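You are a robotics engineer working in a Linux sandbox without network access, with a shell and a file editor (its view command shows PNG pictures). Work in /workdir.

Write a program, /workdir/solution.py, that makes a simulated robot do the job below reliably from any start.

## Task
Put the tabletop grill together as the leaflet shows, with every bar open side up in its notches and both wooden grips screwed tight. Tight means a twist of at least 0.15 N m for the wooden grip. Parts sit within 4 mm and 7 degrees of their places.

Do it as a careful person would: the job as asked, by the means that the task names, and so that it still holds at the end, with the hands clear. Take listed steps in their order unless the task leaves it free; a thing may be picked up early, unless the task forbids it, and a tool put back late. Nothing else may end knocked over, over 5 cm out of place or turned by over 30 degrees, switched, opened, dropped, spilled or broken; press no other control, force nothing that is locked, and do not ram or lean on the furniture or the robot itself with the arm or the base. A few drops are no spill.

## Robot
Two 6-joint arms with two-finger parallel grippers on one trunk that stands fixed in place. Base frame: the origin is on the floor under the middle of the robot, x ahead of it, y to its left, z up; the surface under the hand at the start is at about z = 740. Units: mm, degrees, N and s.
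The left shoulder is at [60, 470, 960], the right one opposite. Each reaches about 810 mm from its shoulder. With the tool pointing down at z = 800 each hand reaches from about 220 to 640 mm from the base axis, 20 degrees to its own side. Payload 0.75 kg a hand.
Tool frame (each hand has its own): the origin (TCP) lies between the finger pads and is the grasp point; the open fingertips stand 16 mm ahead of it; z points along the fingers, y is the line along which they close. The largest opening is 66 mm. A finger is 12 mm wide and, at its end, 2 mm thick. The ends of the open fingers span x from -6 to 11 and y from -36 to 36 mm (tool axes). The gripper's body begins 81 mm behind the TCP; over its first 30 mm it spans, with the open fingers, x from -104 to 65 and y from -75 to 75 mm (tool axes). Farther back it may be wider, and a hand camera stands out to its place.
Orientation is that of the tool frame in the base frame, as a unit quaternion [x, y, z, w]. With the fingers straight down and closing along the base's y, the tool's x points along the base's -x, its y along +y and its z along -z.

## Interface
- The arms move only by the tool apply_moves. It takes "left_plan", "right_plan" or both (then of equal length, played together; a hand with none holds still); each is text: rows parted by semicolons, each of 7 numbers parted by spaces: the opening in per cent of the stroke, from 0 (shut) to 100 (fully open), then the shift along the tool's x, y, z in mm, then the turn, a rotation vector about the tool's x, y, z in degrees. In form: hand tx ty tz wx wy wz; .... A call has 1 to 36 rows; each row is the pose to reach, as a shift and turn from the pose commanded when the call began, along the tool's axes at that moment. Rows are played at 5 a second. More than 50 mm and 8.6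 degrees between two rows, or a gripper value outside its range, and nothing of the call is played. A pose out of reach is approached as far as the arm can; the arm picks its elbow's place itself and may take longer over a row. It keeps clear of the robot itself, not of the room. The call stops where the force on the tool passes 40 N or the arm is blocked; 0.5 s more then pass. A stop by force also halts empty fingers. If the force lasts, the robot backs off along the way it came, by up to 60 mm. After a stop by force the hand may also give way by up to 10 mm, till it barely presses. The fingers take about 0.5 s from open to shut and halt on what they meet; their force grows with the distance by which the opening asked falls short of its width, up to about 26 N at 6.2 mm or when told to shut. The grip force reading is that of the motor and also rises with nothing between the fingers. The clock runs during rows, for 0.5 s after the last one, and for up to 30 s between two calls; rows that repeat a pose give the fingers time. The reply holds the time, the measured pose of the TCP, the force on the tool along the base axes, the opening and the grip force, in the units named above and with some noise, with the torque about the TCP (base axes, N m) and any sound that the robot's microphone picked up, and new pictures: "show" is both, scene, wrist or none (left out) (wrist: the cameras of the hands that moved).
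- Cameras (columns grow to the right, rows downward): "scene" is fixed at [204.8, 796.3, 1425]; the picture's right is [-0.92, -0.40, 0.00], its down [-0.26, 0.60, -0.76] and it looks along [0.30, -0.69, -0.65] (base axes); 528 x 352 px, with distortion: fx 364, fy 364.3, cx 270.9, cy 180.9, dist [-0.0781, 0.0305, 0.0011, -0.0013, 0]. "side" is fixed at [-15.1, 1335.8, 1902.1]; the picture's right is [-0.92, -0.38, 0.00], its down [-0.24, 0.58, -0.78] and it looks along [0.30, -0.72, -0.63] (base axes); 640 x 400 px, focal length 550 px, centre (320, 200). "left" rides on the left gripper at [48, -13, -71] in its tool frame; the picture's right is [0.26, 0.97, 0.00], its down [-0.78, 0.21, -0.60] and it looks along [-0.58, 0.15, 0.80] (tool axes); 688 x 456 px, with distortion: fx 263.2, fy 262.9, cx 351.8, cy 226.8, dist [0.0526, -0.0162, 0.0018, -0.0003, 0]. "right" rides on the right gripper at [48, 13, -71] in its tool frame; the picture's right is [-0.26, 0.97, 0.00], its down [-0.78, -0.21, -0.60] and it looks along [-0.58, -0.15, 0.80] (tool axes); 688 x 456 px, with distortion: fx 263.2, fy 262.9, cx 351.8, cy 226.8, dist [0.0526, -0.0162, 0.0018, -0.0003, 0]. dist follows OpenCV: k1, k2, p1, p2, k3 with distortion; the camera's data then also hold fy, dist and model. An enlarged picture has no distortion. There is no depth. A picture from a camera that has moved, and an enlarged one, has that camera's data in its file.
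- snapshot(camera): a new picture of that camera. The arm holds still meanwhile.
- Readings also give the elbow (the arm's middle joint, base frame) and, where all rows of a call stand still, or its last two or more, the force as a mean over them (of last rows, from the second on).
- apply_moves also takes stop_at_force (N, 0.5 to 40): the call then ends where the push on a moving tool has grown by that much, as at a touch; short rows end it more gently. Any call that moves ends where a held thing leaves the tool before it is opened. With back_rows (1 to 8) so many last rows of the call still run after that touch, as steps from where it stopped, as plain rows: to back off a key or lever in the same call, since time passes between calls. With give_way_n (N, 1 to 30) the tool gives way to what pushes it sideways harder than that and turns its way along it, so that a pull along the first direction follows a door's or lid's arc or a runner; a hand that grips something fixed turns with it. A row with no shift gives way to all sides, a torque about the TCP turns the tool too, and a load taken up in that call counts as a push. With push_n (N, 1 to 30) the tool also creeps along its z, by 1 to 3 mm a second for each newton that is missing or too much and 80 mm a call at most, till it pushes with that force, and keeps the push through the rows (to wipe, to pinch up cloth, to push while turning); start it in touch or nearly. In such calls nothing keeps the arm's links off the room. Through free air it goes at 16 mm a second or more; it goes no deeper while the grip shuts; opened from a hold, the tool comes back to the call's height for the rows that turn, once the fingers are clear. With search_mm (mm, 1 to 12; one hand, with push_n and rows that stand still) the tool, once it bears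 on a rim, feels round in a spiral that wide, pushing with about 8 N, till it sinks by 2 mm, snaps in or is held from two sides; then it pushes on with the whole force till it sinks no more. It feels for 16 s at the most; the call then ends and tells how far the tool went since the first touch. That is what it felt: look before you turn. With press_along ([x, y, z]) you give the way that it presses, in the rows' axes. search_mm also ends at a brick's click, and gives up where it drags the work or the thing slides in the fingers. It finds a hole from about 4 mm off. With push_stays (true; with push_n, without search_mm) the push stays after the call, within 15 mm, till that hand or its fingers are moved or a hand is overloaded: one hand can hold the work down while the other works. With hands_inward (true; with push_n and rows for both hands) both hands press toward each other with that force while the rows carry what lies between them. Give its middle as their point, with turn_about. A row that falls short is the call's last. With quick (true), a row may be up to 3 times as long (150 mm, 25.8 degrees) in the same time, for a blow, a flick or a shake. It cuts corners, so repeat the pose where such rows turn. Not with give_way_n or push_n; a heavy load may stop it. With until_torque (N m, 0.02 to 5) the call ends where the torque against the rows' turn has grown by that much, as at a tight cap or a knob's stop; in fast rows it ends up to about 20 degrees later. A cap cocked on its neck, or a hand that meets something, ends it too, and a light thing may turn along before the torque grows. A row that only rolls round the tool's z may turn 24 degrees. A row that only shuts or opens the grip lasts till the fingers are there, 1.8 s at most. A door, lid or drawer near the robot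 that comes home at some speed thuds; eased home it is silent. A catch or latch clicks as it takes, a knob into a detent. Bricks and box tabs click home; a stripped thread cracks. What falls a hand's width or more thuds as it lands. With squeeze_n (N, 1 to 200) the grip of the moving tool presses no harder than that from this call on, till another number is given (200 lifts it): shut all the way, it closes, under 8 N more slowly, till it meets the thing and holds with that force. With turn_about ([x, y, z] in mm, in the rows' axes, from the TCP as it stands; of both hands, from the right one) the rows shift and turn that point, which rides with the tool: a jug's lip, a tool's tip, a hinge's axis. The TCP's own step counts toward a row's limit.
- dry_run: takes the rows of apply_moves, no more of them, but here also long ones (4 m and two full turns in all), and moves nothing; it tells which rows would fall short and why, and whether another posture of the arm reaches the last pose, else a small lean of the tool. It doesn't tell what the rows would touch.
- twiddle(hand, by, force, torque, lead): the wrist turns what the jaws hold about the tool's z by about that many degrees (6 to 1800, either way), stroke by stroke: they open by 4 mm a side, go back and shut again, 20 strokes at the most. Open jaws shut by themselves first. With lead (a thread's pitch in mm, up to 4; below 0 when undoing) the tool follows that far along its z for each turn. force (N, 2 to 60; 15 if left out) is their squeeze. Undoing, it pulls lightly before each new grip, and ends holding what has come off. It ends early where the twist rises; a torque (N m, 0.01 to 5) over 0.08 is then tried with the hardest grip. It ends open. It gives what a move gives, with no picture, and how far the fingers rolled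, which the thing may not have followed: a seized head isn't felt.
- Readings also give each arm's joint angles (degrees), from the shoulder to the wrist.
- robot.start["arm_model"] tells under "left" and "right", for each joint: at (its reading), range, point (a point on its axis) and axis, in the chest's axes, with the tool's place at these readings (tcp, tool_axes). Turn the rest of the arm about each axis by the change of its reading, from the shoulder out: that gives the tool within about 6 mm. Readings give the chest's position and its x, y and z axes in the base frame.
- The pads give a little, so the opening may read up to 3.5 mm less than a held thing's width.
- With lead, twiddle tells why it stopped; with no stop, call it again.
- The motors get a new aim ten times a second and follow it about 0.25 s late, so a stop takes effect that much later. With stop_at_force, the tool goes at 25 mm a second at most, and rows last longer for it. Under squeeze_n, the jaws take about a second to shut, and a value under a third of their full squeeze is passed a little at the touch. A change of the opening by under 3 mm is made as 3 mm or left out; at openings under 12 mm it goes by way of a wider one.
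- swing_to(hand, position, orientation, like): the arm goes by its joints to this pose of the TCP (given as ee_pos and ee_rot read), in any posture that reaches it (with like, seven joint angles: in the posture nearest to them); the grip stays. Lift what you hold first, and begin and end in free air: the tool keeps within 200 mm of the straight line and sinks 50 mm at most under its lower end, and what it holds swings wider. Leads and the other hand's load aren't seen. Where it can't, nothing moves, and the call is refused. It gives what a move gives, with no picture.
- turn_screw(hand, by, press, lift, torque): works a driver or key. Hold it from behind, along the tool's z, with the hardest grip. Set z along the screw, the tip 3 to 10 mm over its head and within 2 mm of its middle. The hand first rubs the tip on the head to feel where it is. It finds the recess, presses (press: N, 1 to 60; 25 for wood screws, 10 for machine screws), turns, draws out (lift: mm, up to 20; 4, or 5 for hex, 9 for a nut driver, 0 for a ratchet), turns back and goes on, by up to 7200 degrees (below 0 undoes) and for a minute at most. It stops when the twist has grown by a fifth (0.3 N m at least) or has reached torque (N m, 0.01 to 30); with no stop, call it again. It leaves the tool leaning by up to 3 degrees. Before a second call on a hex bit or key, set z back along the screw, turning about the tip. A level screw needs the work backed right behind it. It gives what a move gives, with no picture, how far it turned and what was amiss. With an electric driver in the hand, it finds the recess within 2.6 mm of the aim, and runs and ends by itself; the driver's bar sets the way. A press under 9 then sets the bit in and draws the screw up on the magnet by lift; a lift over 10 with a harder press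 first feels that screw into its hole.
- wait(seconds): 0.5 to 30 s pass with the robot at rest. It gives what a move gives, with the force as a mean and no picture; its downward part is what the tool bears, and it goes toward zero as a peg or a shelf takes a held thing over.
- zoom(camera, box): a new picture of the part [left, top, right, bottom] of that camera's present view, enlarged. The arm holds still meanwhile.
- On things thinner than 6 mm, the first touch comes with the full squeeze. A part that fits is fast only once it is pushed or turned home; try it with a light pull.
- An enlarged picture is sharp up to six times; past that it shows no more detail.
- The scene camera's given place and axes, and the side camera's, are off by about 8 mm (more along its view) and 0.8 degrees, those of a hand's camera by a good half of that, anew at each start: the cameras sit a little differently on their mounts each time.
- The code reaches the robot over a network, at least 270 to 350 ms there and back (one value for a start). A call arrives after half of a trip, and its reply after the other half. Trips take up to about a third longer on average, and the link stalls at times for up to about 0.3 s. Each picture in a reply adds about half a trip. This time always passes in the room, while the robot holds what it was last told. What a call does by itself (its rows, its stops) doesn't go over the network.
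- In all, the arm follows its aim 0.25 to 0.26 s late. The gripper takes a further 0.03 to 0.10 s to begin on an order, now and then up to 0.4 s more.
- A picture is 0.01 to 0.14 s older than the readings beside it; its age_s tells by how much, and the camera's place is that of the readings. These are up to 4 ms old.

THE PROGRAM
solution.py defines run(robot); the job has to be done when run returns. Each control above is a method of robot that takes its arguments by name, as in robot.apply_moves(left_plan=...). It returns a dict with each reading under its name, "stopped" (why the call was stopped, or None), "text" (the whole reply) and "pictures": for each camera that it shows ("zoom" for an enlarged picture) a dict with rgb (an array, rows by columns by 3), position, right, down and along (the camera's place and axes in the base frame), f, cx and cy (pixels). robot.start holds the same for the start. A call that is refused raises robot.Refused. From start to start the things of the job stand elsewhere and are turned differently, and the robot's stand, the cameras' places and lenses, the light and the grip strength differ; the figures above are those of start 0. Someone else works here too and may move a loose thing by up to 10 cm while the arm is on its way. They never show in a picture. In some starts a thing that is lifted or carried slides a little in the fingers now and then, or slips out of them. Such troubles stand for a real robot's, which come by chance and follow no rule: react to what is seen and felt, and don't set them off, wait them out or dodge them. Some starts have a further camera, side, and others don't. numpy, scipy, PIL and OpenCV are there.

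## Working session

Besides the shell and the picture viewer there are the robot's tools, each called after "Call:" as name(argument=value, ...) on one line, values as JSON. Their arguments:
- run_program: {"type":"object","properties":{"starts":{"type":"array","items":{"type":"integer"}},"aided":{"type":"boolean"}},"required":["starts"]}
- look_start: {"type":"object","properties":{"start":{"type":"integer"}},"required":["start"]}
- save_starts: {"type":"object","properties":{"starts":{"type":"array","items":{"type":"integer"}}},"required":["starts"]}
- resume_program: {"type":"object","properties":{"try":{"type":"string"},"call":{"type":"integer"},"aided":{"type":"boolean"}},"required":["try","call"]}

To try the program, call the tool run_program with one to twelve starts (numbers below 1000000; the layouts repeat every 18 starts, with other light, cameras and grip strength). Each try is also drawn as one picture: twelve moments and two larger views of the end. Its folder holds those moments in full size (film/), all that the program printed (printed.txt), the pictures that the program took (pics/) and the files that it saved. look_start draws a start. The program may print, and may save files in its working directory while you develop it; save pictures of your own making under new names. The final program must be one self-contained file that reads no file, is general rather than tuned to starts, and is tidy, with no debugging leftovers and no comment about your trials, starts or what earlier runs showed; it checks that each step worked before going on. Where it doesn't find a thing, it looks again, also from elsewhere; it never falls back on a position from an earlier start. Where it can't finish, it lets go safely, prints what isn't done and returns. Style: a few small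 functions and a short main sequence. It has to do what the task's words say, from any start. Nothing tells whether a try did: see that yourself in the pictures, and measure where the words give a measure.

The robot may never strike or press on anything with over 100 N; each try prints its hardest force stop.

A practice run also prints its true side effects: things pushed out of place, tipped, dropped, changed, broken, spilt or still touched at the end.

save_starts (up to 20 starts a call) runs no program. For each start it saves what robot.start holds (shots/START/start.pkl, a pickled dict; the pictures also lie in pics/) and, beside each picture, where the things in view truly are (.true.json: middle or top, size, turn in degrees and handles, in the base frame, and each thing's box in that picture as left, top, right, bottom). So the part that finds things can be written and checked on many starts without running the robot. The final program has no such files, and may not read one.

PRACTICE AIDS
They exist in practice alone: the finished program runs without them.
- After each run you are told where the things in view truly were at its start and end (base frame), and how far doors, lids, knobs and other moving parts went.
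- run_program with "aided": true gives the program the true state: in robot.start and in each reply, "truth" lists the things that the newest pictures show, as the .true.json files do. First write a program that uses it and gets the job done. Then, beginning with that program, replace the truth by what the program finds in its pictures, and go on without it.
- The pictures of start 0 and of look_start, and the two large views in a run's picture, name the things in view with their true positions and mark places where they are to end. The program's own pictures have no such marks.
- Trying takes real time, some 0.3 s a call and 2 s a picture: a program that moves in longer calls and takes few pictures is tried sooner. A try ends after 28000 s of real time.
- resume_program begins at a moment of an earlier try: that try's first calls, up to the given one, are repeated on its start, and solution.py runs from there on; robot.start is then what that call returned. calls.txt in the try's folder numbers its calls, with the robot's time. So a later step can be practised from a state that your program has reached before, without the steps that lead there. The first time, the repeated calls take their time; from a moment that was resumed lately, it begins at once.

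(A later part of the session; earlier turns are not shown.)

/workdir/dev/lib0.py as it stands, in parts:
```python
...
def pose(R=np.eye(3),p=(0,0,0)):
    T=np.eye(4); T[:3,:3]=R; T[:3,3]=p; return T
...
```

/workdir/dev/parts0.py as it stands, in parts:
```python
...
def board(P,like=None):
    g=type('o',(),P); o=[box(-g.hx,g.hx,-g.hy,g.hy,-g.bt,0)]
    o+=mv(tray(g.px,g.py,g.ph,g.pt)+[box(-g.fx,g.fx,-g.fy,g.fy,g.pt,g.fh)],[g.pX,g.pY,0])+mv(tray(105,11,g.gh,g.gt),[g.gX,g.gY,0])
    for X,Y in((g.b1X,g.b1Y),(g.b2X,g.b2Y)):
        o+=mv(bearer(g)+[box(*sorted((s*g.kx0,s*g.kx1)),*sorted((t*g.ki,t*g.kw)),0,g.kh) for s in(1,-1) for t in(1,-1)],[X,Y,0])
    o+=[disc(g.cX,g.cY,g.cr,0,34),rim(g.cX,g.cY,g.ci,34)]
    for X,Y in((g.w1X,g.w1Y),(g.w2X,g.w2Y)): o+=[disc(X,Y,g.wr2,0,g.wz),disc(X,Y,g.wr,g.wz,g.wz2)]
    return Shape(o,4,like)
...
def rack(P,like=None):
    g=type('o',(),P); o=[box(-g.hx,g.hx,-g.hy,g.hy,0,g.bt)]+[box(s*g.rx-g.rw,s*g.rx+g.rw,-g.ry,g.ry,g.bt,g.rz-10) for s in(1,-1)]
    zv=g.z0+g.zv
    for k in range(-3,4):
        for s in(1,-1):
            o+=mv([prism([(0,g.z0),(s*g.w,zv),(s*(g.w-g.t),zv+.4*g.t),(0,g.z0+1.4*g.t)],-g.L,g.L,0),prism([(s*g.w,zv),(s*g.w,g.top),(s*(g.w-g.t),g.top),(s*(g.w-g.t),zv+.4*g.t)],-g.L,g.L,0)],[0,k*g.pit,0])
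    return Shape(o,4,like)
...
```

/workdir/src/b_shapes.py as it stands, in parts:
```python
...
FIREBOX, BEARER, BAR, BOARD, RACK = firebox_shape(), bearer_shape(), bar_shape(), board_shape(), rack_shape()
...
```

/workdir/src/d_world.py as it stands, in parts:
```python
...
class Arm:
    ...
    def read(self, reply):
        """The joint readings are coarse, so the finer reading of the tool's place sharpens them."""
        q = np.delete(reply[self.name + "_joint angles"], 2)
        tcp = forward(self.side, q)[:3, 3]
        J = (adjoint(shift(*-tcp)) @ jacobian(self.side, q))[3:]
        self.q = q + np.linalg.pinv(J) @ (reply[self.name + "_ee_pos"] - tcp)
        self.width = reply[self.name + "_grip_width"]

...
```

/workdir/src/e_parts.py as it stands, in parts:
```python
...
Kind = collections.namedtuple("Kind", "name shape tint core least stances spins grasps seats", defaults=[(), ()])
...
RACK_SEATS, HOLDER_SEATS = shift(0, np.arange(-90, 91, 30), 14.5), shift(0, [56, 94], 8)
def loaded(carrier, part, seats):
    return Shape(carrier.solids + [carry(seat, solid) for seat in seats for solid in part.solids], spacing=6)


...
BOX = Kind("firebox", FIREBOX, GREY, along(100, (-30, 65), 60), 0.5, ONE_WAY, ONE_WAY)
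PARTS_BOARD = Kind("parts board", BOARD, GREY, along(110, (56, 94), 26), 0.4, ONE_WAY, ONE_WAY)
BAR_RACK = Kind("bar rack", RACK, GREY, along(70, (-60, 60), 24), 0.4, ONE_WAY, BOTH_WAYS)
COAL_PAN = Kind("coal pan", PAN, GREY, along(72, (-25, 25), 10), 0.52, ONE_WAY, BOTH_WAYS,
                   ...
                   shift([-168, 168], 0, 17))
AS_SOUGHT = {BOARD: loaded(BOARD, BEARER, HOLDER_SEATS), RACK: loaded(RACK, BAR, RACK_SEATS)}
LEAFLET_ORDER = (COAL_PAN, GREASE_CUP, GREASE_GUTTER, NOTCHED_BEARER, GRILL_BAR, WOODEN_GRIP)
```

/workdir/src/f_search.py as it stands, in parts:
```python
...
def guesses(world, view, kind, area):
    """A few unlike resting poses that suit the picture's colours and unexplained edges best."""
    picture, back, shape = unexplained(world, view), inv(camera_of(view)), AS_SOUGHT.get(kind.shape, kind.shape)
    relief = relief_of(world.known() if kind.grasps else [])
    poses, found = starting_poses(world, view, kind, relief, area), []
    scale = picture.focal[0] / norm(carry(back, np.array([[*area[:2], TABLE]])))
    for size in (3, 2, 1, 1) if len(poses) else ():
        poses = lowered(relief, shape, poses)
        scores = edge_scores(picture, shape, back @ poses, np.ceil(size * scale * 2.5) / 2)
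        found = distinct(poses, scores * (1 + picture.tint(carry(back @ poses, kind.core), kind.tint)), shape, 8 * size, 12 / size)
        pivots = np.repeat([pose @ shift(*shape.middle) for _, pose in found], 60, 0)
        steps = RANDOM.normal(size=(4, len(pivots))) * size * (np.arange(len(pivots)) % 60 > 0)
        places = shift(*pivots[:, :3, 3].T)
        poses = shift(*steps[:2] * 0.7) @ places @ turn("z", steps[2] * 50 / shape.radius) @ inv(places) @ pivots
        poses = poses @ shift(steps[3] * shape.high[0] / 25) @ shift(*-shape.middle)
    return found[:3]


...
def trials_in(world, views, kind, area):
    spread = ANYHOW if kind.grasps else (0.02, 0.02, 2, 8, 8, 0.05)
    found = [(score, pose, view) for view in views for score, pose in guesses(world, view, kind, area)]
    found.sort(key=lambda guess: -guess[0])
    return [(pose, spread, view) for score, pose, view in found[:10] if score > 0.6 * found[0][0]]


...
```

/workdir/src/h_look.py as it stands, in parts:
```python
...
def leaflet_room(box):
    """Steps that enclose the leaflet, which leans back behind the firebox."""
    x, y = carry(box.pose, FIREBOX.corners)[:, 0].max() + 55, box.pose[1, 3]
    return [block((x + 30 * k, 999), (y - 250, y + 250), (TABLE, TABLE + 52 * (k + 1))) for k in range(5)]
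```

```bash
cd /workdir; cat src/h_look.py src/i_plan.py src/j_skills.py src/z_main.py
```

```text
# ---------------------------------------------------------------- looking

def viewpoint(world, arm, points, distances, elevations, unlike=(), thing=None):
    """Joint angles from which a hand camera sees the points well, and from another side than the directions unlike."""
    count, centre, other = 4000, points.mean(0), world.other(arm)
    azimuth, spin = RANDOM.uniform(-180, 180, (2, count))
    distance, elevation, pitch = (RANDOM.uniform(*ends, count) for ends in (distances, elevations, (14, 28)))
    cameras = (shift(*centre) @ turn("z", azimuth) @ turn("y", 90 - elevation) @ shift(z=distance) @ turn("x", 180)
               @ turn("z", spin) @ turn("x", -pitch))
    q = arm.joints(cameras @ inv(arm.lens()))
    costs = abs(q - arm.q).max(1) / 300 + abs(q[:, 3]) / 200 + distance / 500
    for direction in unlike:
        costs += np.maximum(0, unit(cameras[:, :3, 3] - centre) @ direction) ** 3
    costs[(joint_room(q) < 3) | (arm_gap(arm, q, other, other.q) < 25)] = np.inf
    relief, best = obstacles(world), (np.inf, None)
    for k in np.argsort(costs)[:150]:
        hand = carry(arm.tool(q[k]), bulk(arm))
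        if costs[k] < best[0] and relief.room(hand, 10) > 25 and hand[:, 0].min() > 110:
            view = View(arm.sample, arm, q[k], arm.width)
            seen = unhidden(view.picture, carry(inv(camera_of(view)), points), world.screens(view, thing))
            best = min(best, (costs[k] + 3 * (1 - len(seen) / len(points)), k))
    return None if best[1] is None else q[best[1]]


def take_picture(world, arm, points=None):
    """A picture by a hand camera, enlarged round the points if some are given."""
    take_readings(world, world.robot.wait(seconds=0.5))
    if points is None:
        data = world.robot.snapshot(camera=arm.name)["pictures"][arm.name]
    else:
        pixels = arm.sample.project(carry(inv(arm.tool() @ arm.lens()), points)).clip(0, arm.sample.size)
        size = arm.sample.size * np.clip(((np.ptp(pixels, axis=0) + 24) / arm.sample.size).max(), 0.2, 0.9)
        corner = ((pixels.min(0) + pixels.max(0) - size) / 2).clip(0, arm.sample.size - size)
        data = world.robot.zoom(camera=arm.name, box=np.r_[corner, corner + size].round().tolist())["pictures"]["zoom"]
    return View(Picture(data), arm, inverse(arm.side, shift(*-arm.bias) @ arm.given_tool(data)), arm.width)


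def sight(view, point):
    return unit(camera_of(view)[:3, 3] - point)


def patch(x, y, radius):
    return np.concatenate([circle(x, y, TABLE + 30, r, 8)[1:] for r in (radius / 2, radius)])


def look_over(world, arm, area, earlier, enlarge=True):
    """A view of an area (x, y, radius) of the table, from another side than the earlier views."""
    points = patch(*area)
    unlike = [sight(view, points.mean(0)) for view in earlier]
    q = viewpoint(world, arm, points, (1.2 * area[2] + 130, 1.6 * area[2] + 240), (45, 85), unlike)
    if q is None:
        return []
    travel(world, arm, q)
    return [take_picture(world, arm, points if enlarge else None)]


def free_seats(world, kind):
    """Places made for a kind of part, on the boards or in the grill."""
    boards = [(world.box, kind.seats), (world.rack, RACK_SEATS if kind is GRILL_BAR else ()),
              (world.board, HOLDER_SEATS if kind is NOTCHED_BEARER else ())]
    seats = [board.pose @ seat for board, seats in boards if board.pose is not None for seat in seats]
    return [seat for seat in seats if not any(is_at(thing, seat, 10) for thing in world.known() if thing.kind is kind)]


def is_at(thing, place, within):
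    """Whether a thing sits within so many millimetres, and twice as many degrees, of a place."""
    if thing.pose is None or thing.holder:
        return False
    step = step_of(inv(place @ shift(*thing.shape.middle)) @ thing.pose @ thing.kind.spins @ shift(*thing.shape.middle))
    ends = step[:, :3] * np.maximum(0.5, np.array([0, 1, 1]) * thing.shape.high[0] * DEG) * (1, 1, len(thing.kind.spins) < 3)
    return bool(((norm(step[:, 3:], axis=1) < within) & (norm(ends, axis=1) < within) & (abs(step[:, 2]) < 20)).any())


def search(world, things, views, area):
    """Tries to find lost parts in the views, first in their seats and then anywhere in an area."""
    for anywhere in (False, True):
        failed = []
        for thing in things:
            if thing.pose is None and not any(kind is thing.kind for kind in failed):
                trials = (trials_in(world, views[-1:], thing.kind, area) if anywhere
                          else [(seat, SEATED, views[-1]) for seat in free_seats(world, thing.kind)])
                if not hunt(world, thing, trials, views):
                    failed.append(thing.kind)


def find(world, things, places):
    """Looks for lost parts round the given places, each from two sides, and then all over the table."""
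    everywhere = [(x, y, 170) for x in (340, 560) for y in range(-500, 501, 200)]
    everywhere.sort(key=lambda area: min(np.hypot(area[0] - x, area[1] - y) for x, y, _ in places))
    for area in places + everywhere:
        arm, views = world.arms[int(area[1] < 0)], []
        for _ in range(2):
            if all(thing.pose is not None for thing in things):
                return
            for view in look_over(world, arm, area, views):
                views.append(view)
                observe(world, view)
                search(world, things, views, (*area[:2], area[2] + 60))


def survey(world):
    """Learns how the cameras sit and finds the firebox, the boards and the parts."""
    world.barriers = [block((150, 999), (-800, 800), (TABLE, 860)), block((620, 999), (-800, 800), (TABLE, 1010))]
    for arm in world.arms:
        swing(world, arm, HOME)
    views, boards = [], world.things[:3]
    for attempt in range(3):
        for arm in world.arms:
            own = [view for view in views if view.arm is arm]
            for y in (0, 380, 0, 330):
                own += look_over(world, arm, (480, -y * arm.side, 170), own[-2::-2], enlarge=False)
            views = [view for view in views if view.arm is not arm] + own
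            if world.box.pose is None:
                world.learn_mount(arm, [view.picture for view in own])
        for board in boards:
            if board.pose is None:
                hunt(world, board, trials_in(world, views, board.kind, (480, 0, 560)), views)
        if all(board.pose is not None for board in boards):
            break
    if world.box.pose is None:
        raise Trouble("the firebox is not to be seen")
    world.barriers = leaflet_room(world.box)
    parts = world.things[3:]
    for thing in parts:
        hunt(world, thing, [(seat, SEATED, views[0]) for seat in free_seats(world, thing.kind)[len(thing.kind.seats):]], views)
    find(world, parts, [(*board.pose[:2, 3], 180) for board in world.known()[1:3]])


def leaflet_room(box):
    """Steps that enclose the leaflet, which leans back behind the firebox."""
    x, y = carry(box.pose, FIREBOX.corners)[:, 0].max() + 55, box.pose[1, 3]
    return [block((x + 30 * k, 999), (y - 250, y + 250), (TABLE, TABLE + 52 * (k + 1))) for k in range(5)]


# ---------------------------------------------------------------- planning grasps

RELAY_COST = 9
Step = collections.namedtuple("Step", "cost arm grasp target")


def as_grasped(kind, pose):
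    """The pose that grasps go by: a round part's spin is free, and the fingers roll a bar up from its side."""
    lean = np.degrees(np.arctan2(pose[2, 1], pose[2, 2]))
    if kind.spins is ALL_ROUND and pose[2, 2] < 0.95:
        return pose @ turn("z", np.degrees(np.arctan2(pose[2, 1], pose[2, 0])))
    if kind is GRILL_BAR and 46 < abs(lean) < 110:
        wall = shift(0, 7.35 * np.sign(lean), 13.5)
        return pose @ wall @ turn("x", 46 * np.sign(lean) - lean) @ inv(wall)
    return pose


def tool_costs(arm, tools, opening, relief):
    """How awkward each tool pose is; infinite where it is out of reach or the hand has no room."""
    costs = np.full(tools.shape[:-2], np.inf)
    able = tools[..., 2, 2] < -0.6
    room = np.minimum(joint_room(arm.joints(tools[able])), joint_room(arm.joints(shift(z=30) @ tools[able])) + 3)
    costs[able] = np.where(room > 0, 8 / (abs(room) + 2) + 6 * (1 + tools[able][:, 2, 2]) + 6 * tools[able][:, 2, 1] ** 2, np.inf)
    places = np.argwhere(costs < np.inf)
    for some in np.array_split(places, 1 + len(places) // 500):
        hands = carry(tools[tuple(some.T)], hand_points(opening))
        costs[tuple(some.T)] += np.where(relief.room(hands, 1) < 1.5, np.inf, (relief.room(hands, 3) < 1.5) * 2.0 + (relief.room(hands, 8) < 3))
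    return costs


def best_tools(arm, kind, poses, grasp, relief):
    """For each pose of a part, the least awkward tool pose for a grasp, and its cost."""
    tools = poses[:, None] @ kind.spins @ grasp.tool
    costs = tool_costs(arm, tools, grasp.opening, relief)
    costs += abs(arm.joints(tools)[..., 5]) / 300
    return tools[np.arange(len(poses)), costs.argmin(1)], costs.min(1)


def table_outline(world):
    """The table is known to be there between the boards."""
    return ConvexHull(np.concatenate([carry(board.pose, board.shape.corners) for board in world.known() if not board.kind.grasps])[:, :2]).equations


def relay_places(world, thing, relief):
    """Free places where a part can be set down to be taken anew."""
    kind, places = thing.kind, [s for s in free_seats(world, thing.kind) if thing.kind in (GRILL_BAR, NOTCHED_BEARER)]
    if kind.spins is ALL_ROUND or kind is COAL_PAN or kind is GREASE_GUTTER:
        count = 3000
        x, y, yaw = (RANDOM.uniform(*ends, count) for ends in ((250, 650), (-520, 520), (0, 360)))
        stances = kind.stances[RANDOM.integers(2, size=count) * (kind.spins is ALL_ROUND)]
        poses = lowered(relief, kind.shape, shift(x, y) @ turn("z", yaw) @ stances)
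        points, outline = carry(poses, kind.shape.skin[::1 + len(kind.shape.skin) // 60]), table_outline(world)
        floor = points[..., 2].min(1)
        points[..., 2] = floor[:, None]
        level = (relief.room(points, 10) > -1) & (relief.room(points.reshape(-1, 1, 3)).reshape(count, -1).max(1) < 1)
        inside = (points[..., :2] @ outline[:, :2].T + outline[:, 2]).max((1, 2)) < -10
        places += list(poses[level & inside & (floor < TABLE + 20)][:150])
    return np.array(places).reshape(-1, 4, 4)


def route(world, thing, goal):
    """The first step of the cheapest way to bring a part to its goal, with up to two relays."""
    kind, relief = thing.kind, obstacles(world, thing)
    ways = [(arm, grasp) for arm in world.arms for grasp in kind.grasps]
    if thing.holder:
        ways.append((thing.holder, thing.grasp._replace(tool=inv(thing.pose))))

    def costs_at(poses):
        return np.array([best_tools(arm, kind, poses, grasp, relief)[1] for arm, grasp in ways])

    own = np.array([grasp.cost for _, grasp in ways])
    at_goal = costs_at(goal[None])[:, 0]
    if kind is WOODEN_GRIP:
        at_goal += [0 if grasp.tool[2, 2] < -0.99 else np.inf for _, grasp in ways]
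    if thing.holder:
        begin = np.r_[np.full(len(ways) - 1, np.inf), 0]
    else:
        begin = costs_at(as_grasped(kind, thing.pose)[None])[:, 0] + own
    onward, targets = at_goal, np.array([goal] * len(ways))
    places = relay_places(world, thing, relief) if (begin + at_goal).min() > RELAY_COST + 3 else []
    if len(places):
        at_places = costs_at(places)
        for _ in range(2):
            by_relay = at_places + (at_places + (own + onward)[:, None]).min(0) + RELAY_COST
            onward = np.minimum(at_goal, by_relay.min(1))
        targets[onward < at_goal] = places[by_relay.argmin(1)][onward < at_goal]
    best = (begin + onward).argmin()
    return Step((begin + onward)[best], *ways[best], targets[best])


# ---------------------------------------------------------------- picking and placing

HOVER = shift(z=-75)


def recheck(world, thing, view):
    """Makes sure of a part in a view; where it is not as expected, searches round there."""
    if thing not in observe(world, view):
        place = thing.pose
        thing.pose = None
        area = (*place[:2, 3], 130)
        if not hunt(world, thing, [(place, ANYHOW, view)] + trials_in(world, [view], thing.kind, area), [view]):
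            find(world, [thing], [area])
        return False
    return True


def pick(world, thing, arm, grasp):
    def aim():
        tools, costs = best_tools(arm, thing.kind, as_grasped(thing.kind, thing.pose)[None], grasp, obstacles(world, thing))
        if costs[0] == np.inf:
            raise Trouble("no room for the grasp")
        return tools[0]

    arm.opening = OPEN
    for _ in range(4):
        travel(world, arm, arm.joints(aim() @ HOVER))
        world.loosen(thing, (1, 1, 1, 2, 2, 1))
        if not recheck(world, thing, take_picture(world, arm)):
            raise Trouble("the part was not where it had been")
        tool = aim()
        gap = step_of(inv(arm.tool()) @ tool @ HOVER)
        if norm(gap[:3]) < 8 and norm(gap[3:]) < 15:
            break
    arm.opening = grasp.opening
    near = tool @ shift(z=-grasp_depth(thing, tool) - 4)
    arm.sag = arm.sag + 0.7 * follow(world, arm, line(arm, arm.tool(), near, 12))
    settle(world, arm, near, 0.8)
    follow(world, arm, line(arm, near, tool, 4))
    set_opening(world, arm, 0, squeeze_n=15 if thing.kind is GREASE_CUP else 200)
    if not -4 < arm.width - grasp.width < 2.5 or arm.width < 0.3 * grasp.width:
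        missed = arm.width
        let_go(world, arm, grasp.opening)
        world.loosen(thing, ANYHOW)
        raise Trouble(f"the fingers shut to {missed} mm")
    held = inv(arm.tool()) @ tool @ inv(grasp.tool)
    centred = frame(step_of(held @ grasp.tool) * (0, 1, 0, 1, 0, 1)) @ inv(grasp.tool)
    thing.holder, thing.grasp, arm.held = arm, grasp, thing
    world.put(thing, centred, (0.7, 1, 0.7, 1, 0.4, 1))


def grasp_depth(thing, tool):
    """How far the fingertips reach down past the part's top."""
    own = carry(inv(tool) @ thing.pose, thing.shape.skin)
    return 16 - own[norm(own[:, :2], axis=1) < 25, 2].min()


def let_go(world, arm, opening):
    """Opens the fingers and draws them back."""
    thing, arm.held = arm.held, None
    if thing:
        pose, thing.holder = thing.where(), None
        world.put(thing, pose, (2, 2, 1.5, 2, 2, 3))
    set_opening(world, arm, opening)
    start = arm.tool()
    follow(world, arm, line(arm, start, start @ shift(z=-30), 6))
    arm.opening = OPEN
    follow(world, arm, line(arm, arm.tool(), start @ HOVER, 15))


def watch(world, thing, place):
    """Measures how a part sits in the fingers, by the hand's own camera and by the other's."""
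    arm, other = thing.holder, world.other(thing.holder)
    world.loosen(thing, (0.3, 4, 0.3, 3, 0.1, 3))
    own = take_picture(world, arm)
    observe(world, own)
    points = carry(thing.where(), thing.shape.skin[::1 + len(thing.shape.skin) // 40])
    unlike = [unit(thing.where()[:3, 0] * sign) for sign in (1, -1)] if thing.kind.spins is BOTH_WAYS else []
    for _ in range(2):
        q = viewpoint(world, other, points, (220, 480), (25, 60), unlike, thing)
        if q is None:
            break
        travel(world, other, q)
        view = take_picture(world, other, np.concatenate([points + d for d in ((30, 30, -20), (-30, -30, -20), (30, -30, 0), (-30, 30, 0))]))
        if thing in observe(world, view):
            return
        unlike.append(sight(view, points.mean(0)))


def put_down(world, thing, target):
    arm, kind, relief = thing.holder, thing.kind, obstacles(world)
    tools, _ = best_tools(arm, kind, target[None], thing.grasp._replace(tool=inv(thing.pose)), relief)
    place = inv(world.box.pose) @ tools[0] @ thing.pose
    above = shift(z=5 - relief.room(carry(target, kind.shape.skin), 5))

    def tool_for(lift):
        return lift @ world.box.pose @ place @ inv(thing.pose)

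    travel(world, arm, arm.joints(tool_for(above)))
    watch(world, thing, target)
    settle(world, arm, tool_for(above))
    follow(world, arm, line(arm, tool_for(above), tool_for(shift(z=-1.5)), 3))
    let_go(world, arm, thing.grasp.opening)
    recheck(world, thing, take_picture(world, arm))


def install(world, kind, seat):
    """Brings one part of a kind to a seat in the grill; True once it is seen to sit there."""
    for _ in range(8):
        things = [thing for thing in world.known() if thing.kind is kind]
        if any(is_at(thing, world.box.pose @ seat, 2.5) for thing in things):
            return True
        loose = [thing for thing in things if not thing.done]
        try:
            step, thing = min(((route(world, thing, world.box.pose @ seat), thing) for thing in loose[:1]), key=lambda pair: pair[0].cost)
            if step.cost == np.inf:
                raise Trouble("out of reach")
            pick(world, thing, step.arm, step.grasp)
            put_down(world, thing, route(world, thing, world.box.pose @ seat).target)
            thing.done = is_at(thing, world.box.pose @ seat, 2.5)
        except Trouble as trouble:
            print("trouble", trouble)
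    return False


def run(robot):
    arms = [Arm(name, robot.start) for name in ("left", "right")]
    kinds = [BOX, BAR_RACK, PARTS_BOARD] + [kind for kind in LEAFLET_ORDER for _ in kind.seats]
    world = World(robot, arms, [Thing(kind) for kind in kinds])
    survey(world)
    for kind in LEAFLET_ORDER[:5]:
        for seat in kind.seats:
            print(kind.name, install(world, kind, seat))
```

```bash
cd /workdir; cat dev/hooks.py dev/mk.sh dev/common.py dev/t22.py; ls dev runs
```

```text
# ======== development hooks
import pickle, time, traceback, os
np.set_printoptions(precision=2, suppress=True, linewidth=200)
LOG = open("log.txt", "w"); MOVES = []; STATE = {"n": 0, "t": 0, "pic": 0, "world": None, "cpu": time.process_time()}
def log(*a):
    print(f"[{STATE['n']:4d} {STATE['t']:5.0f}]", *a, file=LOG, flush=True)
def nm(t): return t.kind.name.split()[-1] + str(STATE["world"].things.index(t))
def rel(t):
    w = STATE["world"]
    if t.pose is None: return "lost"
    P = t.where(); c = carry(P, t.shape.middle[None])[0]
    s = f"c={c.round(1)} yaw={heading(P):.1f} tilt={np.degrees(np.arccos(min(1, P[2, 2]))):.1f}"
    if len(t.kind.seats) and w.box.pose is not None:
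        st = step_of(inv(w.box.pose @ t.kind.seats[:, None] @ t.kind.spins).reshape(-1, 4, 4) @ P); k = (norm(st[:, 3:], axis=1) + norm(st[:, :3], axis=1) * .1).argmin()
        if norm(st[k, 3:]) < 60: s += f" seat{k // len(t.kind.spins)} {st[k]}"
    return s
class Spy:
    def __init__(self, robot): self.robot = robot; self.start = robot.start; self.Refused = robot.Refused
    def __getattr__(self, name):
        f = getattr(self.robot, name)
        def call(**k):
            r = f(**k); STATE["n"] += 1; STATE["t"] = r.get("time", STATE["t"]); STATE["last"] = r
            if r.get("stopped"): log("STOPPED", name, r["stopped"])
            extra = [l for l in r["text"].splitlines() if l.strip() and not l.startswith(("time", "left_", "right_", "chest", "left joints", "right joints"))]
            if extra and name not in ("snapshot", "zoom"): log("  text", name, extra)
            if "truth" in r and r["truth"]: STATE["truth"] = r["truth"]
            return r
        return call
def wrap(name, before=None, after=None):
    f = globals()[name]
    def g(*a, **k):
        c = before(*a, **k) if before else None
        r = f(*a, **k)
        if after: after(r, c, *a, **k)
        return r
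    globals()[name] = g
def draw(world, view, tag):
    pic = view.picture; im = np.ascontiguousarray((255 * (pic.rgb / 255.) ** (1 / 1.4)).astype(np.uint8))
    for t in world.known():
        M = world.relative(view, t)[0]
        for u in pic.project(carry(M, t.shape.points[visible(pic, t.shape, M, world.screens(view, t))])):
            cv2.circle(im, tuple(int(v) for v in np.round(u * 16)), 10, (0, 255, 255) if t.kind.grasps else (0, 255, 0), -1, cv2.LINE_AA, 4)
    cv2.putText(im, f"{view_id(view)} {view.arm.name} {tag}", (4, im.shape[0] - 8), 0, .6, (255, 255, 0), 2)
    cv2.imwrite(f"v{view_id(view):04d}.jpg", im[..., ::-1], [cv2.IMWRITE_JPEG_QUALITY, 88])
def view_id(view): return view.picture.__dict__.setdefault("n", STATE["n"])
wrap("take_picture", after=lambda r, c, *a, **k: view_id(r))
_fit = World.fit; FITS = {}
def fit_(self, view, thing, spread):
    f = _fit(self, view, thing, spread)
    if f: FITS[thing] = (f, step_of(inv(self.relative(view, thing)[0] @ shift(*thing.shape.middle)) @ f.pose @ shift(*thing.shape.middle)))
    return f
World.fit = fit_
def observed(r, c, world, view, *a):
    log("  see", view_id(view), view.arm.name, f"f{view.picture.focal[0]:.0f}", " ".join(f"{nm(t)}{'' if t in r else '!'}:{f.count}/{f.quality:.2f}/{norm(g[3:]):.1f}" for t, (f, g) in FITS.items() if f.count > 25))
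    for t in world.known():
        if t.holder: log("    held", nm(t), step_of(t.pose @ t.grasp.tool), rel(t), "sd", np.sqrt(world.doubt[t.slot, t.slot].diagonal()))
    draw(world, view, "")
wrap("observe", lambda *a: FITS.clear(), observed)
wrap("hunt", after=lambda r, c, w, t, trials, views: (len(trials) and log("  hunt", nm(t), len(trials), rel(t)), r and t.kind.grasps and draw(w, views[-1], "hunt")))
def followed(r, c, w, arm, path, **k):
    MOVES.append((arm.name, c[0], np.array(path), c[1], c[2], arm.q.copy(), bool(arm.held), STATE["last"][arm.name + "_ft_force"]))
    e = step_of(inv(arm.tool(path[-1])) @ arm.tool()); log("    move", arm.name, len(path), "err", arm.tool(path[-1])[:3, :3] @ e[3:], f"{norm(e[:3]):.2f}", "dq", arm.q - path[-1], "F", STATE["last"][arm.name + "_ft_force"], "w", arm.width)
wrap("follow", lambda w, arm, path, **k: (arm.q.copy(), arm.sag.copy(), arm.aim.copy()), followed)
wrap("route", after=lambda r, c, w, t, goal: log("route", nm(t), f"{r.cost:.1f}", r.arm.name, step_of(turn("y", 180) @ r.grasp.tool @ shift(4, 0, 16)).round(0), "goal" if np.allclose(r.target, goal) else ("relay", r.target[:3, 3].round(), r.target[2, 2].round(1))))
wrap("pick", lambda w, t, *a: log("pick", nm(t), rel(t)), lambda r, c, w, t, arm, *a: log("picked w", arm.width, step_of(t.pose @ t.grasp.tool)))
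wrap("put_down", lambda w, t, *a: log("put_down", nm(t)), lambda r, c, w, t, *a: log("put", nm(t), rel(t)))
wrap("let_go", lambda w, arm, *a: arm.held and log("let_go", rel(arm.held)))
wrap("survey", lambda w: STATE.update(world=w), lambda r, c, w: ([log("FOUND", nm(t), rel(t)) for t in w.things], [log(a.name, a.errors) for a in w.arms]))
_trouble = Trouble.__init__
def trouble_(self, *a): _trouble(self, *a); log("TROUBLE", *a)
Trouble.__init__ = trouble_
_run = run
def run(robot):
    try: _run(Spy(robot))
    except Exception: log(traceback.format_exc()); raise
    finally:
        pickle.dump(MOVES, open("moves.pkl", "wb")); w = STATE["world"]
        for t in w.things: log("END", nm(t), rel(t))
        log("cpu", time.process_time() - STATE["cpu"])
#!/bin/bash
# mk.sh [extra files]: solution.py = sources + extras
cd /workdir; cat src/[a-z]_*.py "$@" > solution.py; python3 -c "
import ast;ast.parse(open('/workdir/solution.py').read())"; python3 -m pyflakes solution.py 2>/dev/null | head; wc -l solution.py
import pickle,glob,json,sys,time,os
def load_src(names): exec(compile(''.join(open(glob.glob(f'/workdir/src/{n}_*.py')[0]).read() for n in names),'src','exec'),globals())
def dsurvey(s):
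    f=glob.glob(f'/workdir/runs/*_start{s}/survey.pkl')[0]; L=pickle.load(open(f,'rb'))
    for e in L: e[1]['rgb']=cv2.imdecode(e[1]['rgb'],1)
    return L
def truths(s):
    seen={}
    for f in glob.glob(f'/workdir/shots/{s%18}/pics/*.true.json'):
        for t in json.load(open(f))['things']: seen[(t['name'],tuple(t['centre']))]=t
    return [seen[k] for k in sorted(seen)]
def campose(p):
    T=shift(*p['position']); T[:3,:3]=Rotation.from_matrix(np.column_stack([p['right'],p['down'],p['along']])).as_matrix(); return T
def overlay(pic,items,gain=1.5,text=''):
    im=np.ascontiguousarray((255*(pic.rgb/255.)**(1/gain)).astype(np.uint8))
    for k,(sh,M,scr) in enumerate(items):
        for u in pic.project(carry(M,sh.points[visible(pic,sh,M,scr)])): cv2.circle(im,tuple(np.round(u*16).astype(int)),12,[(0,255,0),(0,255,255),(255,0,255)][k%3],-1,cv2.LINE_AA,4)
    cv2.putText(im,text,(4,im.shape[0]-8),0,.6,(255,255,0),2)
    return im
def montage(ims,cols=2,sc=1,path='/workdir/pics/m.png'):
    ims=[cv2.resize(i,None,fx=sc,fy=sc,interpolation=cv2.INTER_AREA if sc<1 else cv2.INTER_CUBIC) for i in ims]
    H=max(i.shape[0] for i in ims);W=max(i.shape[1] for i in ims); m=np.zeros((H*((len(ims)+cols-1)//cols),W*cols,3),np.uint8)
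    for k,i in enumerate(ims): m[k//cols*H:,k%cols*W:][:i.shape[0],:i.shape[1]]=i
    cv2.imwrite(path,m[...,::-1])
STARTS=[0,1,2,3,4,5,6,7,8,9,10,13,14,15,16,17]
if os.path.exists('/workdir/pics/m.png'): os.remove('/workdir/pics/m.png')
# offline: board hunts with uncalibrated arms
exec(open("t15.py").read().split("\nif __name__")[0]); load_src('efghij')
for s in STARTS[int(sys.argv[1])::2]:
    L=dsurvey(s); st=pickle.load(open(f'../shots/{s}/start.pkl','rb')); arms=[Arm(h,st) for h in('left','right')]
    for a in arms: a.q=HOME.copy()
    kinds = [BOX, BAR_RACK, PARTS_BOARD] + [kind for kind in LEAFLET_ORDER for _ in kind.seats]
    w=World(None,arms,[Thing(k) for k in kinds]); V=[]; M=[marks(s)[i] for i in (0,2,1)]; t0=time.time(); o=[]
    for a in arms:
        ps=[e[1] for e in L if e[0]==a.name]; vs=[View(Picture(p),a,inverse(a.side,shift(*-a.bias)@a.given_tool(p)),66) for p in [ps[i] for i in(0,4,2,5)]]; V+=vs; o.append(w.learn_mount(a,[v.picture for v in vs]))
    for b,m in zip(w.things[:3],M):
        hunt(w,b,trials_in(w,V,b.kind,(480,0,560)),V)
    o+=[None if b.pose is None else step_of(inv(m[1])@b.pose)[2:5].round(0) for b,m in zip(w.things[:3],M)]
    t1=time.time()
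    for thing in w.things[3:]:
        hunt(w, thing, [(seat, SEATED, V[0]) for seat in free_seats(w, thing.kind)[len(thing.kind.seats):]], V)
    print(s,*o,collections.Counter(t.kind.name for t in w.known()[3:]).most_common(),round(t1-t0),round(time.time()-t1),flush=True)
dev:
ba0.py
cal.pkl
close_run.py
common.py
e1.py
fb0.py
fing.py
fits.pkl
hooks.py
hunt0.pkl
hunt1.pkl
lib0.py
mk.sh
mont.py
parts0.py
plot.py
survey_run.py
t.py
t1.py
t10.py
t11.py
t12.py
t13.py
t14.py
t15.py
t16.py
t17.py
t18.py
t19.py
t2.py
t20.py
t21.py
t22.py
t23.py
t24.py
t3.py
t4.py
t5.py
t6.py
t6b.py
t7.py
t8.py
vis0.py

runs:
002_start0
003_start0
004_start0
005_start12
006_start0
007_start11
008_start11
008_start12
009_start11
010_start0
010_start1
010_start2
010_start3
010_start4
010_start5
010_start6
010_start7
010_start8
011_start10
011_start13
011_start14
011_start15
011_start16
011_start17
011_start9
012_start15
012_start16
012_start9
```

```bash
cd /workdir; python3 - <<'E'
import re
p='src/f_search.py'; s=open(p).read()
s=s.replace('''    return [(pose, spread, view) for score, pose, view in found[:10] if score > 0.6 * found[0][0]]''','''    return [(pose, spread, view) for score, pose, view in found if score > (0.6 if kind.grasps else 0.35) * found[0][0]]''')
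open(p,'w').write(s)
E
cd dev; (OMP_NUM_THREADS=1 timeout 560 python3 t22.py 0 > /tmp/a0.txt 2>&1 &  OMP_NUM_THREADS=1 timeout 560 python3 t22.py 1 > /tmp/a1.txt 2>&1; wait); cat /tmp/a0.txt /tmp/a1.txt; cd ..; dev/mk.sh dev/hooks.py
```

```text
0 True True [ 0. -0.  4.] [-171.   83. -646.] [ -0. -49.  -4.] [('bar', 1)] 24 4
2 True True [ 0. -0. -0.] [-180.   -1.    1.] [-0. -2. -0.] [('bar', 7), ('bearer', 2)] 25 2
4 True True [ 0. -2.  0.] [-180.   -4.   -0.] [-0. -2.  1.] [('bar', 7), ('bearer', 2)] 25 2
6 True True [ 0. -1.  0.] [-0.  0.  2.] [ 0. -1. -0.] [('bar', 7), ('bearer', 2)] 25 2
8 True True [0. 1. 0.] [-172.   64. -673.] [ 0.  1. -1.] [('bearer', 2)] 26 5
10 True True [ 0. -3.  1.] [  10.  -28. -682.] [-179.    2.  113.] [('bearer', 1)] 23 4
14 True True [ 1.  3. -1.] [-179.   -6.   -3.] [ 1. -1.  0.] [('bar', 7), ('bearer', 2)] 25 2
16 True True [-0.  3.  3.] [-179.    1.   -2.] [ 0.  4. -3.] [('bar', 7), ('bearer', 2)] 27 2
1 True True [-0.  2. -4.] [180.  -4.  -3.] [ 0. -5. -2.] [('bar', 7), ('bearer', 2)] 25 2
3 True True [-0.  3.  5.] [-180.    4.   -1.] [-0.  5. -2.] [('bar', 6), ('bearer', 2)] 23 1
5 True True [ 0. -2. -2.] [180.  -1.   2.] [ 1. -1.  3.] [('bar', 7), ('bearer', 2)] 25 1
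7 True True [0. 2. 2.] [-0. -3. -2.] [ 0. -3. -2.] [('bar', 7), ('bearer', 2)] 24 1
9 True True [-0. -0.  3.] [-180.    4.    0.] [0. 1. 0.] [('bar', 6), ('bearer', 2)] 29 2
13 True True [-0. -2.  1.] [ 0. -0.  1.] [-0.  0.  1.] [('bar', 7), ('bearer', 2)] 28 2
15 True True [-0.  2.  1.] [180.   1.  -2.] [-0. -1. -2.] [('bar', 6), ('bearer', 2)] 25 2
17 True True [ 0.  2. -3.] [-0. -4.  0.] [-0. -3. -2.] [('bar', 7), ('bearer', 2)] 25 1
1415 solution.py
```

```bash
cd /workdir; python3 - <<'E'
p='src/e_parts.py'; s=open(p).read()
s=s.replace('Kind("parts board", BOARD,','Kind("parts board", loaded(BOARD, BEARER, HOLDER_SEATS),').replace('Kind("bar rack", RACK,','Kind("bar rack", loaded(RACK, BAR, RACK_SEATS),')
s=s.replace('AS_SOUGHT = {BOARD: loaded(BOARD, BEARER, HOLDER_SEATS), RACK: loaded(RACK, BAR, RACK_SEATS)}\n','')
open(p,'w').write(s)
p='src/f_search.py'; s=open(p).read()
s=s.replace('AS_SOUGHT.get(kind.shape, kind.shape)','kind.shape')
open(p,'w').write(s)
p='src/h_look.py'; s=open(p).read()
s=s.replace('''    world.barriers = leaflet_room(world.box)
''','''    world.barriers, world.rack.shape, world.board.shape = leaflet_room(world.box), RACK, BOARD
''')
open(p,'w').write(s)
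p='dev/t22.py'; s=open(p).read()
s=s.replace("    t1=time.time()\n","    t1=time.time(); w.rack.shape,w.board.shape=RACK,BOARD\n")
s=s.replace("for s in STARTS[","""_c=confirm; EV=[]
def confirm(w,t,*a):
    e=_c(w,t,*a)
    if e>0 and not t.kind.grasps: EV.append((t.kind.name[0]+t.kind.name[-1],round(e),*t.pose[:2,3].round().astype(int)))
    return e
for s in STARTS[""")
s+="    print('     ',*[' '.join(map(str,e))+' |' for e in EV if e[0]!='fx']); EV.clear()\n"
open(p,'w').write(s)
E
cd dev; (OMP_NUM_THREADS=1 timeout 560 python3 t22.py 0 > /tmp/a0.txt 2>&1 &  OMP_NUM_THREADS=1 timeout 560 python3 t22.py 1 > /tmp/a1.txt 2>&1; wait); cat /tmp/a0.txt /tmp/a1.txt; cd ..; dev/mk.sh dev/hooks.py
```

```text
0 True True [ 0. -1.  2.] [179.   4.  -4.] [-0. -0. -2.] [('bar', 7), ('bearer', 2)] 28 1
      bk 1402 540 393 | bk 1453 540 393 | bk 1446 540 391 | bk 1242 532 364 | bk 1380 541 400 | bk 1167 548 422 | bk 1376 541 398 | pd 1010 507 -252 | pd 1013 507 -253 | pd 1012 507 -253 |
2 True True [ 0. -2. -2.] [ 0. -3.  3.] [-0. -3.  1.] [('bar', 7), ('bearer', 2)] 29 2
      bk 1638 437 369 | bk 1817 442 367 | bk 2287 439 371 | bk 1511 443 396 | bk 1688 443 396 | bk 2352 441 370 | bk 2272 439 371 | bk 2376 440 370 | bk 2391 440 371 | bk 2346 439 371 | bk 2278 440 370 | bk 1680 425 340 | bk 2401 440 370 | bk 2279 438 371 | bk 2409 439 370 | bk 1646 424 341 | bk 1672 425 340 | bk 1656 424 340 | pd 870 447 -294 | pd 869 447 -294 | pd 867 447 -294 | pd 874 447 -294 | pd 512 447 -143 | pd 291 418 -293 | pd 461 446 -144 | pd 881 447 -294 | pd 310 415 -294 | pd 876 446 -294 | pd 874 446 -294 | pd 268 447 -331 | pd 847 446 -296 |
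4 True True [ 0. -3. -0.] [-180.   -4.    2.] [-0. -3.  0.] [('bar', 7), ('bearer', 2)] 31 2
      bk 2249 401 349 | bk 2111 406 349 | bk 2120 387 329 | bk 2238 401 349 | bk 1733 414 375 | bk 2035 405 349 | bk 1745 414 375 | bk 2203 402 348 | bk 2066 405 349 | bk 2015 405 348 | bk 1820 403 349 | bk 2109 406 349 | bk 2417 400 355 | bk 2438 401 355 | bk 2099 406 348 | bk 2057 387 328 | bk 2065 388 328 | bk 2343 402 354 | pd 824 397 -295 | pd 811 397 -294 | pd 814 397 -295 | pd 821 397 -294 | pd 821 398 -294 | pd 802 398 -294 | pd 812 397 -296 | pd 809 398 -294 | pd 789 398 -295 | pd 353 398 -182 | pd 835 397 -295 | pd 813 397 -296 |
6 True True [ 0. -1.  3.] [180.  -1.   4.] [ 0. -1.  2.] [('bar', 7), ('bearer', 2)] 31 2
      bk 2766 321 307 | bk 2782 321 307 | bk 2805 321 307 | bk 2689 321 308 | bk 2494 320 278 | bk 2815 322 307 | bk 2190 323 337 | bk 2806 321 307 | bk 2375 324 337 | bk 2735 321 308 | bk 2500 320 278 | bk 2733 322 306 | bk 2669 321 307 | bk 2796 321 308 | bk 2739 321 307 | bk 2485 320 278 | bk 2782 321 308 | bk 2806 322 307 | pd 804 406 -350 | pd 803 406 -350 | pd 803 405 -350 | pd 799 406 -350 |
8 True True [ 0. -1.  0.] [-179.   -1.  -27.] [ 0.  2. -0.] [('bar', 6), ('bearer', 2)] 31 2
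      bk 1363 426 426 | bk 1099 426 429 | bk 1513 424 395 | bk 1072 426 427 | bk 1089 430 456 | bk 1361 426 426 | bk 1589 421 401 | bk 1103 430 456 | bk 1411 424 395 | bk 1357 426 425 | bk 1404 422 396 | bk 1402 421 401 | pd 1063 452 -245 | pd 1076 452 -245 | pd 1062 452 -245 | pd 1077 452 -245 | pd 1084 452 -245 | pd 520 450 -96 | pd 1073 452 -245 | pd 1068 452 -246 | pd 1078 452 -245 | pd 570 451 -96 | pd 574 451 -96 | pd 1056 451 -246 | pd 565 451 -96 | pd 1064 451 -246 | pd 1077 452 -245 | pd 1079 450 -246 | pd 574 451 -96 | pd 574 451 -96 | pd 1065 452 -245 |
10 True True [ 0. -2.  1.] [180.   1.   4.] [0. 3. 2.] [('bar', 7), ('bearer', 2)] 32 1
      bk 1667 597 425 | bk 1641 597 425 | bk 1522 593 395 | bk 1630 597 425 | bk 1542 593 396 | bk 1638 597 425 | bk 1621 596 427 | bk 1609 595 428 | pd 871 550 -252 | pd 868 550 -252 | pd 869 550 -252 | pd 404 540 -103 | pd 865 550 -252 | pd 894 550 -252 | pd 856 548 -253 | pd 861 549 -253 | pd 865 550 -252 | pd 863 550 -253 | pd 869 550 -252 | pd 853 550 -252 | pd 857 550 -253 | pd 237 510 -255 | pd 392 541 -103 | pd 861 550 -253 |
14 True True [ 1.  3. -4.] [-179.   -8.   -1.] [1. 0. 3.] [('bar', 7), ('bearer', 2)] 34 2
      bk 3037 394 244 | bk 3197 392 242 | bk 2560 382 216 | bk 2792 393 243 | bk 2098 382 214 | bk 2359 405 272 | bk 2934 393 244 | bk 2741 380 215 | bk 2858 394 242 | bk 2738 394 242 | bk 3318 392 243 | bk 2335 383 214 | bk 2746 394 240 | bk 1368 386 214 | bk 2724 393 242 | bk 2763 391 243 | bk 2272 383 214 | bk 2898 391 244 | bk 2348 384 213 | pd 593 467 -385 | pd 598 467 -385 | pd 603 467 -385 | pd 35 861 -12 | pd 602 467 -384 | pd 588 466 -385 | pd 593 466 -385 |
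16 True True [-0.  1.  1.] [-180.   -0.  -28.] [ 0.  4. -1.] [('bar', 6), ('bearer', 2)] 35 2
      bk 1692 427 373 | bk 1204 426 377 | bk 1706 422 349 | bk 1663 423 349 | bk 1670 427 373 | bk 1280 429 404 | bk 1682 427 374 | bk 1665 427 374 | bk 1700 427 372 | bk 1729 422 349 | bk 1699 422 349 | bk 1501 422 349 | bk 1437 422 350 | bk 1687 422 349 | bk 1691 421 349 | pd 829 404 -296 | pd 807 404 -296 | pd 829 404 -296 | pd 826 404 -296 | pd 508 403 -146 | pd 520 403 -146 | pd 826 403 -296 | pd 515 403 -146 | pd 504 403 -146 | pd 786 403 -297 | pd 807 404 -296 | pd 233 402 -183 |
1 True True [ 0. -1. -5.] [180.  -6. -29.] [ 0. -4.  2.] [('bar', 6), ('bearer', 2)] 30 2
      bk 2451 371 277 | bk 2682 365 249 | bk 2487 366 247 | bk 2261 370 278 | bk 2470 370 278 | bk 2374 366 248 | bk 2292 370 278 | bk 2280 370 279 | bk 2368 371 278 | bk 2381 370 278 | bk 2435 365 247 | bk 2541 366 247 | bk 2305 371 278 | bk 2704 365 249 | bk 2541 366 247 | bk 2281 371 276 | bk 2294 371 277 | bk 2322 370 278 | pd 802 396 -393 | pd 800 396 -393 | pd 799 395 -394 | pd 791 396 -393 |
3 True True [-0.  1.  5.] [-179.    4.  -27.] [-0.  5. -1.] [('bar', 6), ('bearer', 2)] 26 1
      bk 1267 517 395 | bk 1222 520 424 | bk 1251 517 395 | bk 1203 520 425 | bk 1253 515 395 | bk 826 515 390 | bk 843 519 419 | bk 1241 517 395 | pd 768 544 -249 | pd 770 544 -249 | pd 311 549 -99 | pd 741 543 -249 | pd 767 544 -249 | pd 312 550 -100 | pd 753 543 -250 |
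5 True True [ 0.  1. -2.] [-0. -1. -3.] [ 1. -1. -1.] [('bar', 7), ('bearer', 2)] 30 1
      bk 1114 455 478 | bk 1112 452 448 | bk 1139 454 478 | bk 1020 451 448 | bk 1197 455 480 | bk 1147 455 477 | bk 1206 454 474 | bk 1112 455 478 | bk 1110 455 477 | pd 1145 404 -202 | pd 1130 404 -202 | pd 1129 404 -201 | pd 1115 404 -202 | pd 651 405 -52 | pd 650 405 -51 | pd 1152 404 -201 | pd 658 405 -52 | pd 1139 404 -201 | pd 1132 404 -202 | pd 1129 403 -202 |
7 True True [1. 4. 1.] [ -0.  -4. -28.] [ 0. -4. -1.] [('bar', 6), ('bearer', 2)] 29 2
      bk 1339 347 412 | bk 1013 346 415 | bk 1399 352 381 | bk 1498 350 386 | bk 1354 347 412 | bk 1017 346 417 | bk 1213 350 386 | bk 1439 350 386 | pd 1065 397 -246 | pd 1071 396 -246 | pd 1054 397 -246 | pd 1058 397 -246 | pd 660 396 -96 | pd 1064 396 -246 | pd 1062 396 -246 | pd 1066 397 -246 | pd 1058 397 -246 |
9 True True [-0. -1.  1.] [ 0. -0.  2.] [ 0. -0.  1.] [('bar', 6), ('bearer', 2)] 35 2
      bk 1801 462 317 | bk 1822 463 287 | bk 1494 462 313 | bk 1755 464 283 | bk 1807 462 318 | bk 1814 462 317 | bk 2018 459 318 | bk 2005 460 317 | bk 1811 462 317 | bk 1825 462 316 | bk 1752 463 313 | bk 1796 464 287 | bk 1376 445 286 | bk 2037 459 317 | bk 1720 464 283 | bk 2030 460 317 | bk 2021 459 317 | bk 2037 460 317 | pd 827 392 -350 | pd 837 392 -350 | pd 845 392 -350 | pd 839 392 -350 | pd 819 391 -351 | pd 833 391 -350 | pd 829 390 -350 |
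13 True True [-0. -2.  1.] [  0.   1. -30.] [-0. -0.  1.] [('bar', 6), ('bearer', 2)] 35 3
      bk 3101 354 268 | bk 3018 353 268 | bk 3160 357 237 | bk 2280 350 298 | bk 2351 350 297 | bk 2913 353 268 | bk 2869 357 239 | bk 3033 353 269 | bk 2868 353 268 | bk 3005 353 268 | bk 2959 357 238 | bk 3021 353 269 | bk 2942 353 268 | bk 2298 351 297 | bk 2851 354 267 | bk 2990 353 268 | bk 2989 353 268 | bk 2981 353 268 | bk 2968 354 251 | bk 2959 355 251 | pd 850 375 -399 | pd 851 375 -399 | pd 849 374 -399 | pd 850 374 -399 | pd 841 375 -399 | pd 852 376 -399 |
15 True True [-0.  3.  4.] [180.   4.  -3.] [-0.  2. -4.] [('bar', 6), ('bearer', 2)] 33 2
      bk 1696 451 337 | bk 1835 452 335 | bk 1767 447 306 | bk 1638 444 311 | bk 1684 453 335 | bk 1818 451 336 | bk 1647 451 339 | bk 1301 439 337 | bk 1724 452 336 | bk 1744 451 336 | bk 1800 446 311 | bk 1852 451 337 | bk 1420 439 336 | bk 1908 453 334 | bk 1686 452 335 | bk 1326 430 313 | bk 1685 453 335 | pd 761 451 -354 | pd 750 451 -354 | pd 765 450 -354 | pd 774 451 -354 | pd 270 421 -356 | pd 755 451 -354 | pd 743 450 -355 |
17 True True [ 0.  1. -4.] [-0. -4. -0.] [-0. -4. -2.] [('bar', 7), ('bearer', 2)] 30 1
      bk 1362 401 478 | bk 1156 408 449 | bk 1375 401 478 | bk 1346 401 478 | bk 1329 402 477 | bk 1386 402 477 | bk 1357 400 480 | bk 1381 401 479 | bk 1379 401 478 | pd 1030 452 -197 | pd 1027 452 -197 | pd 1042 452 -198 | pd 1047 452 -197 | pd 1028 452 -198 | pd 18 838 100 | pd 50 849 14 | pd 53 847 13 | pd 1040 452 -197 | pd 1023 452 -198 | pd 1043 452 -198 |
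1414 solution.py
```

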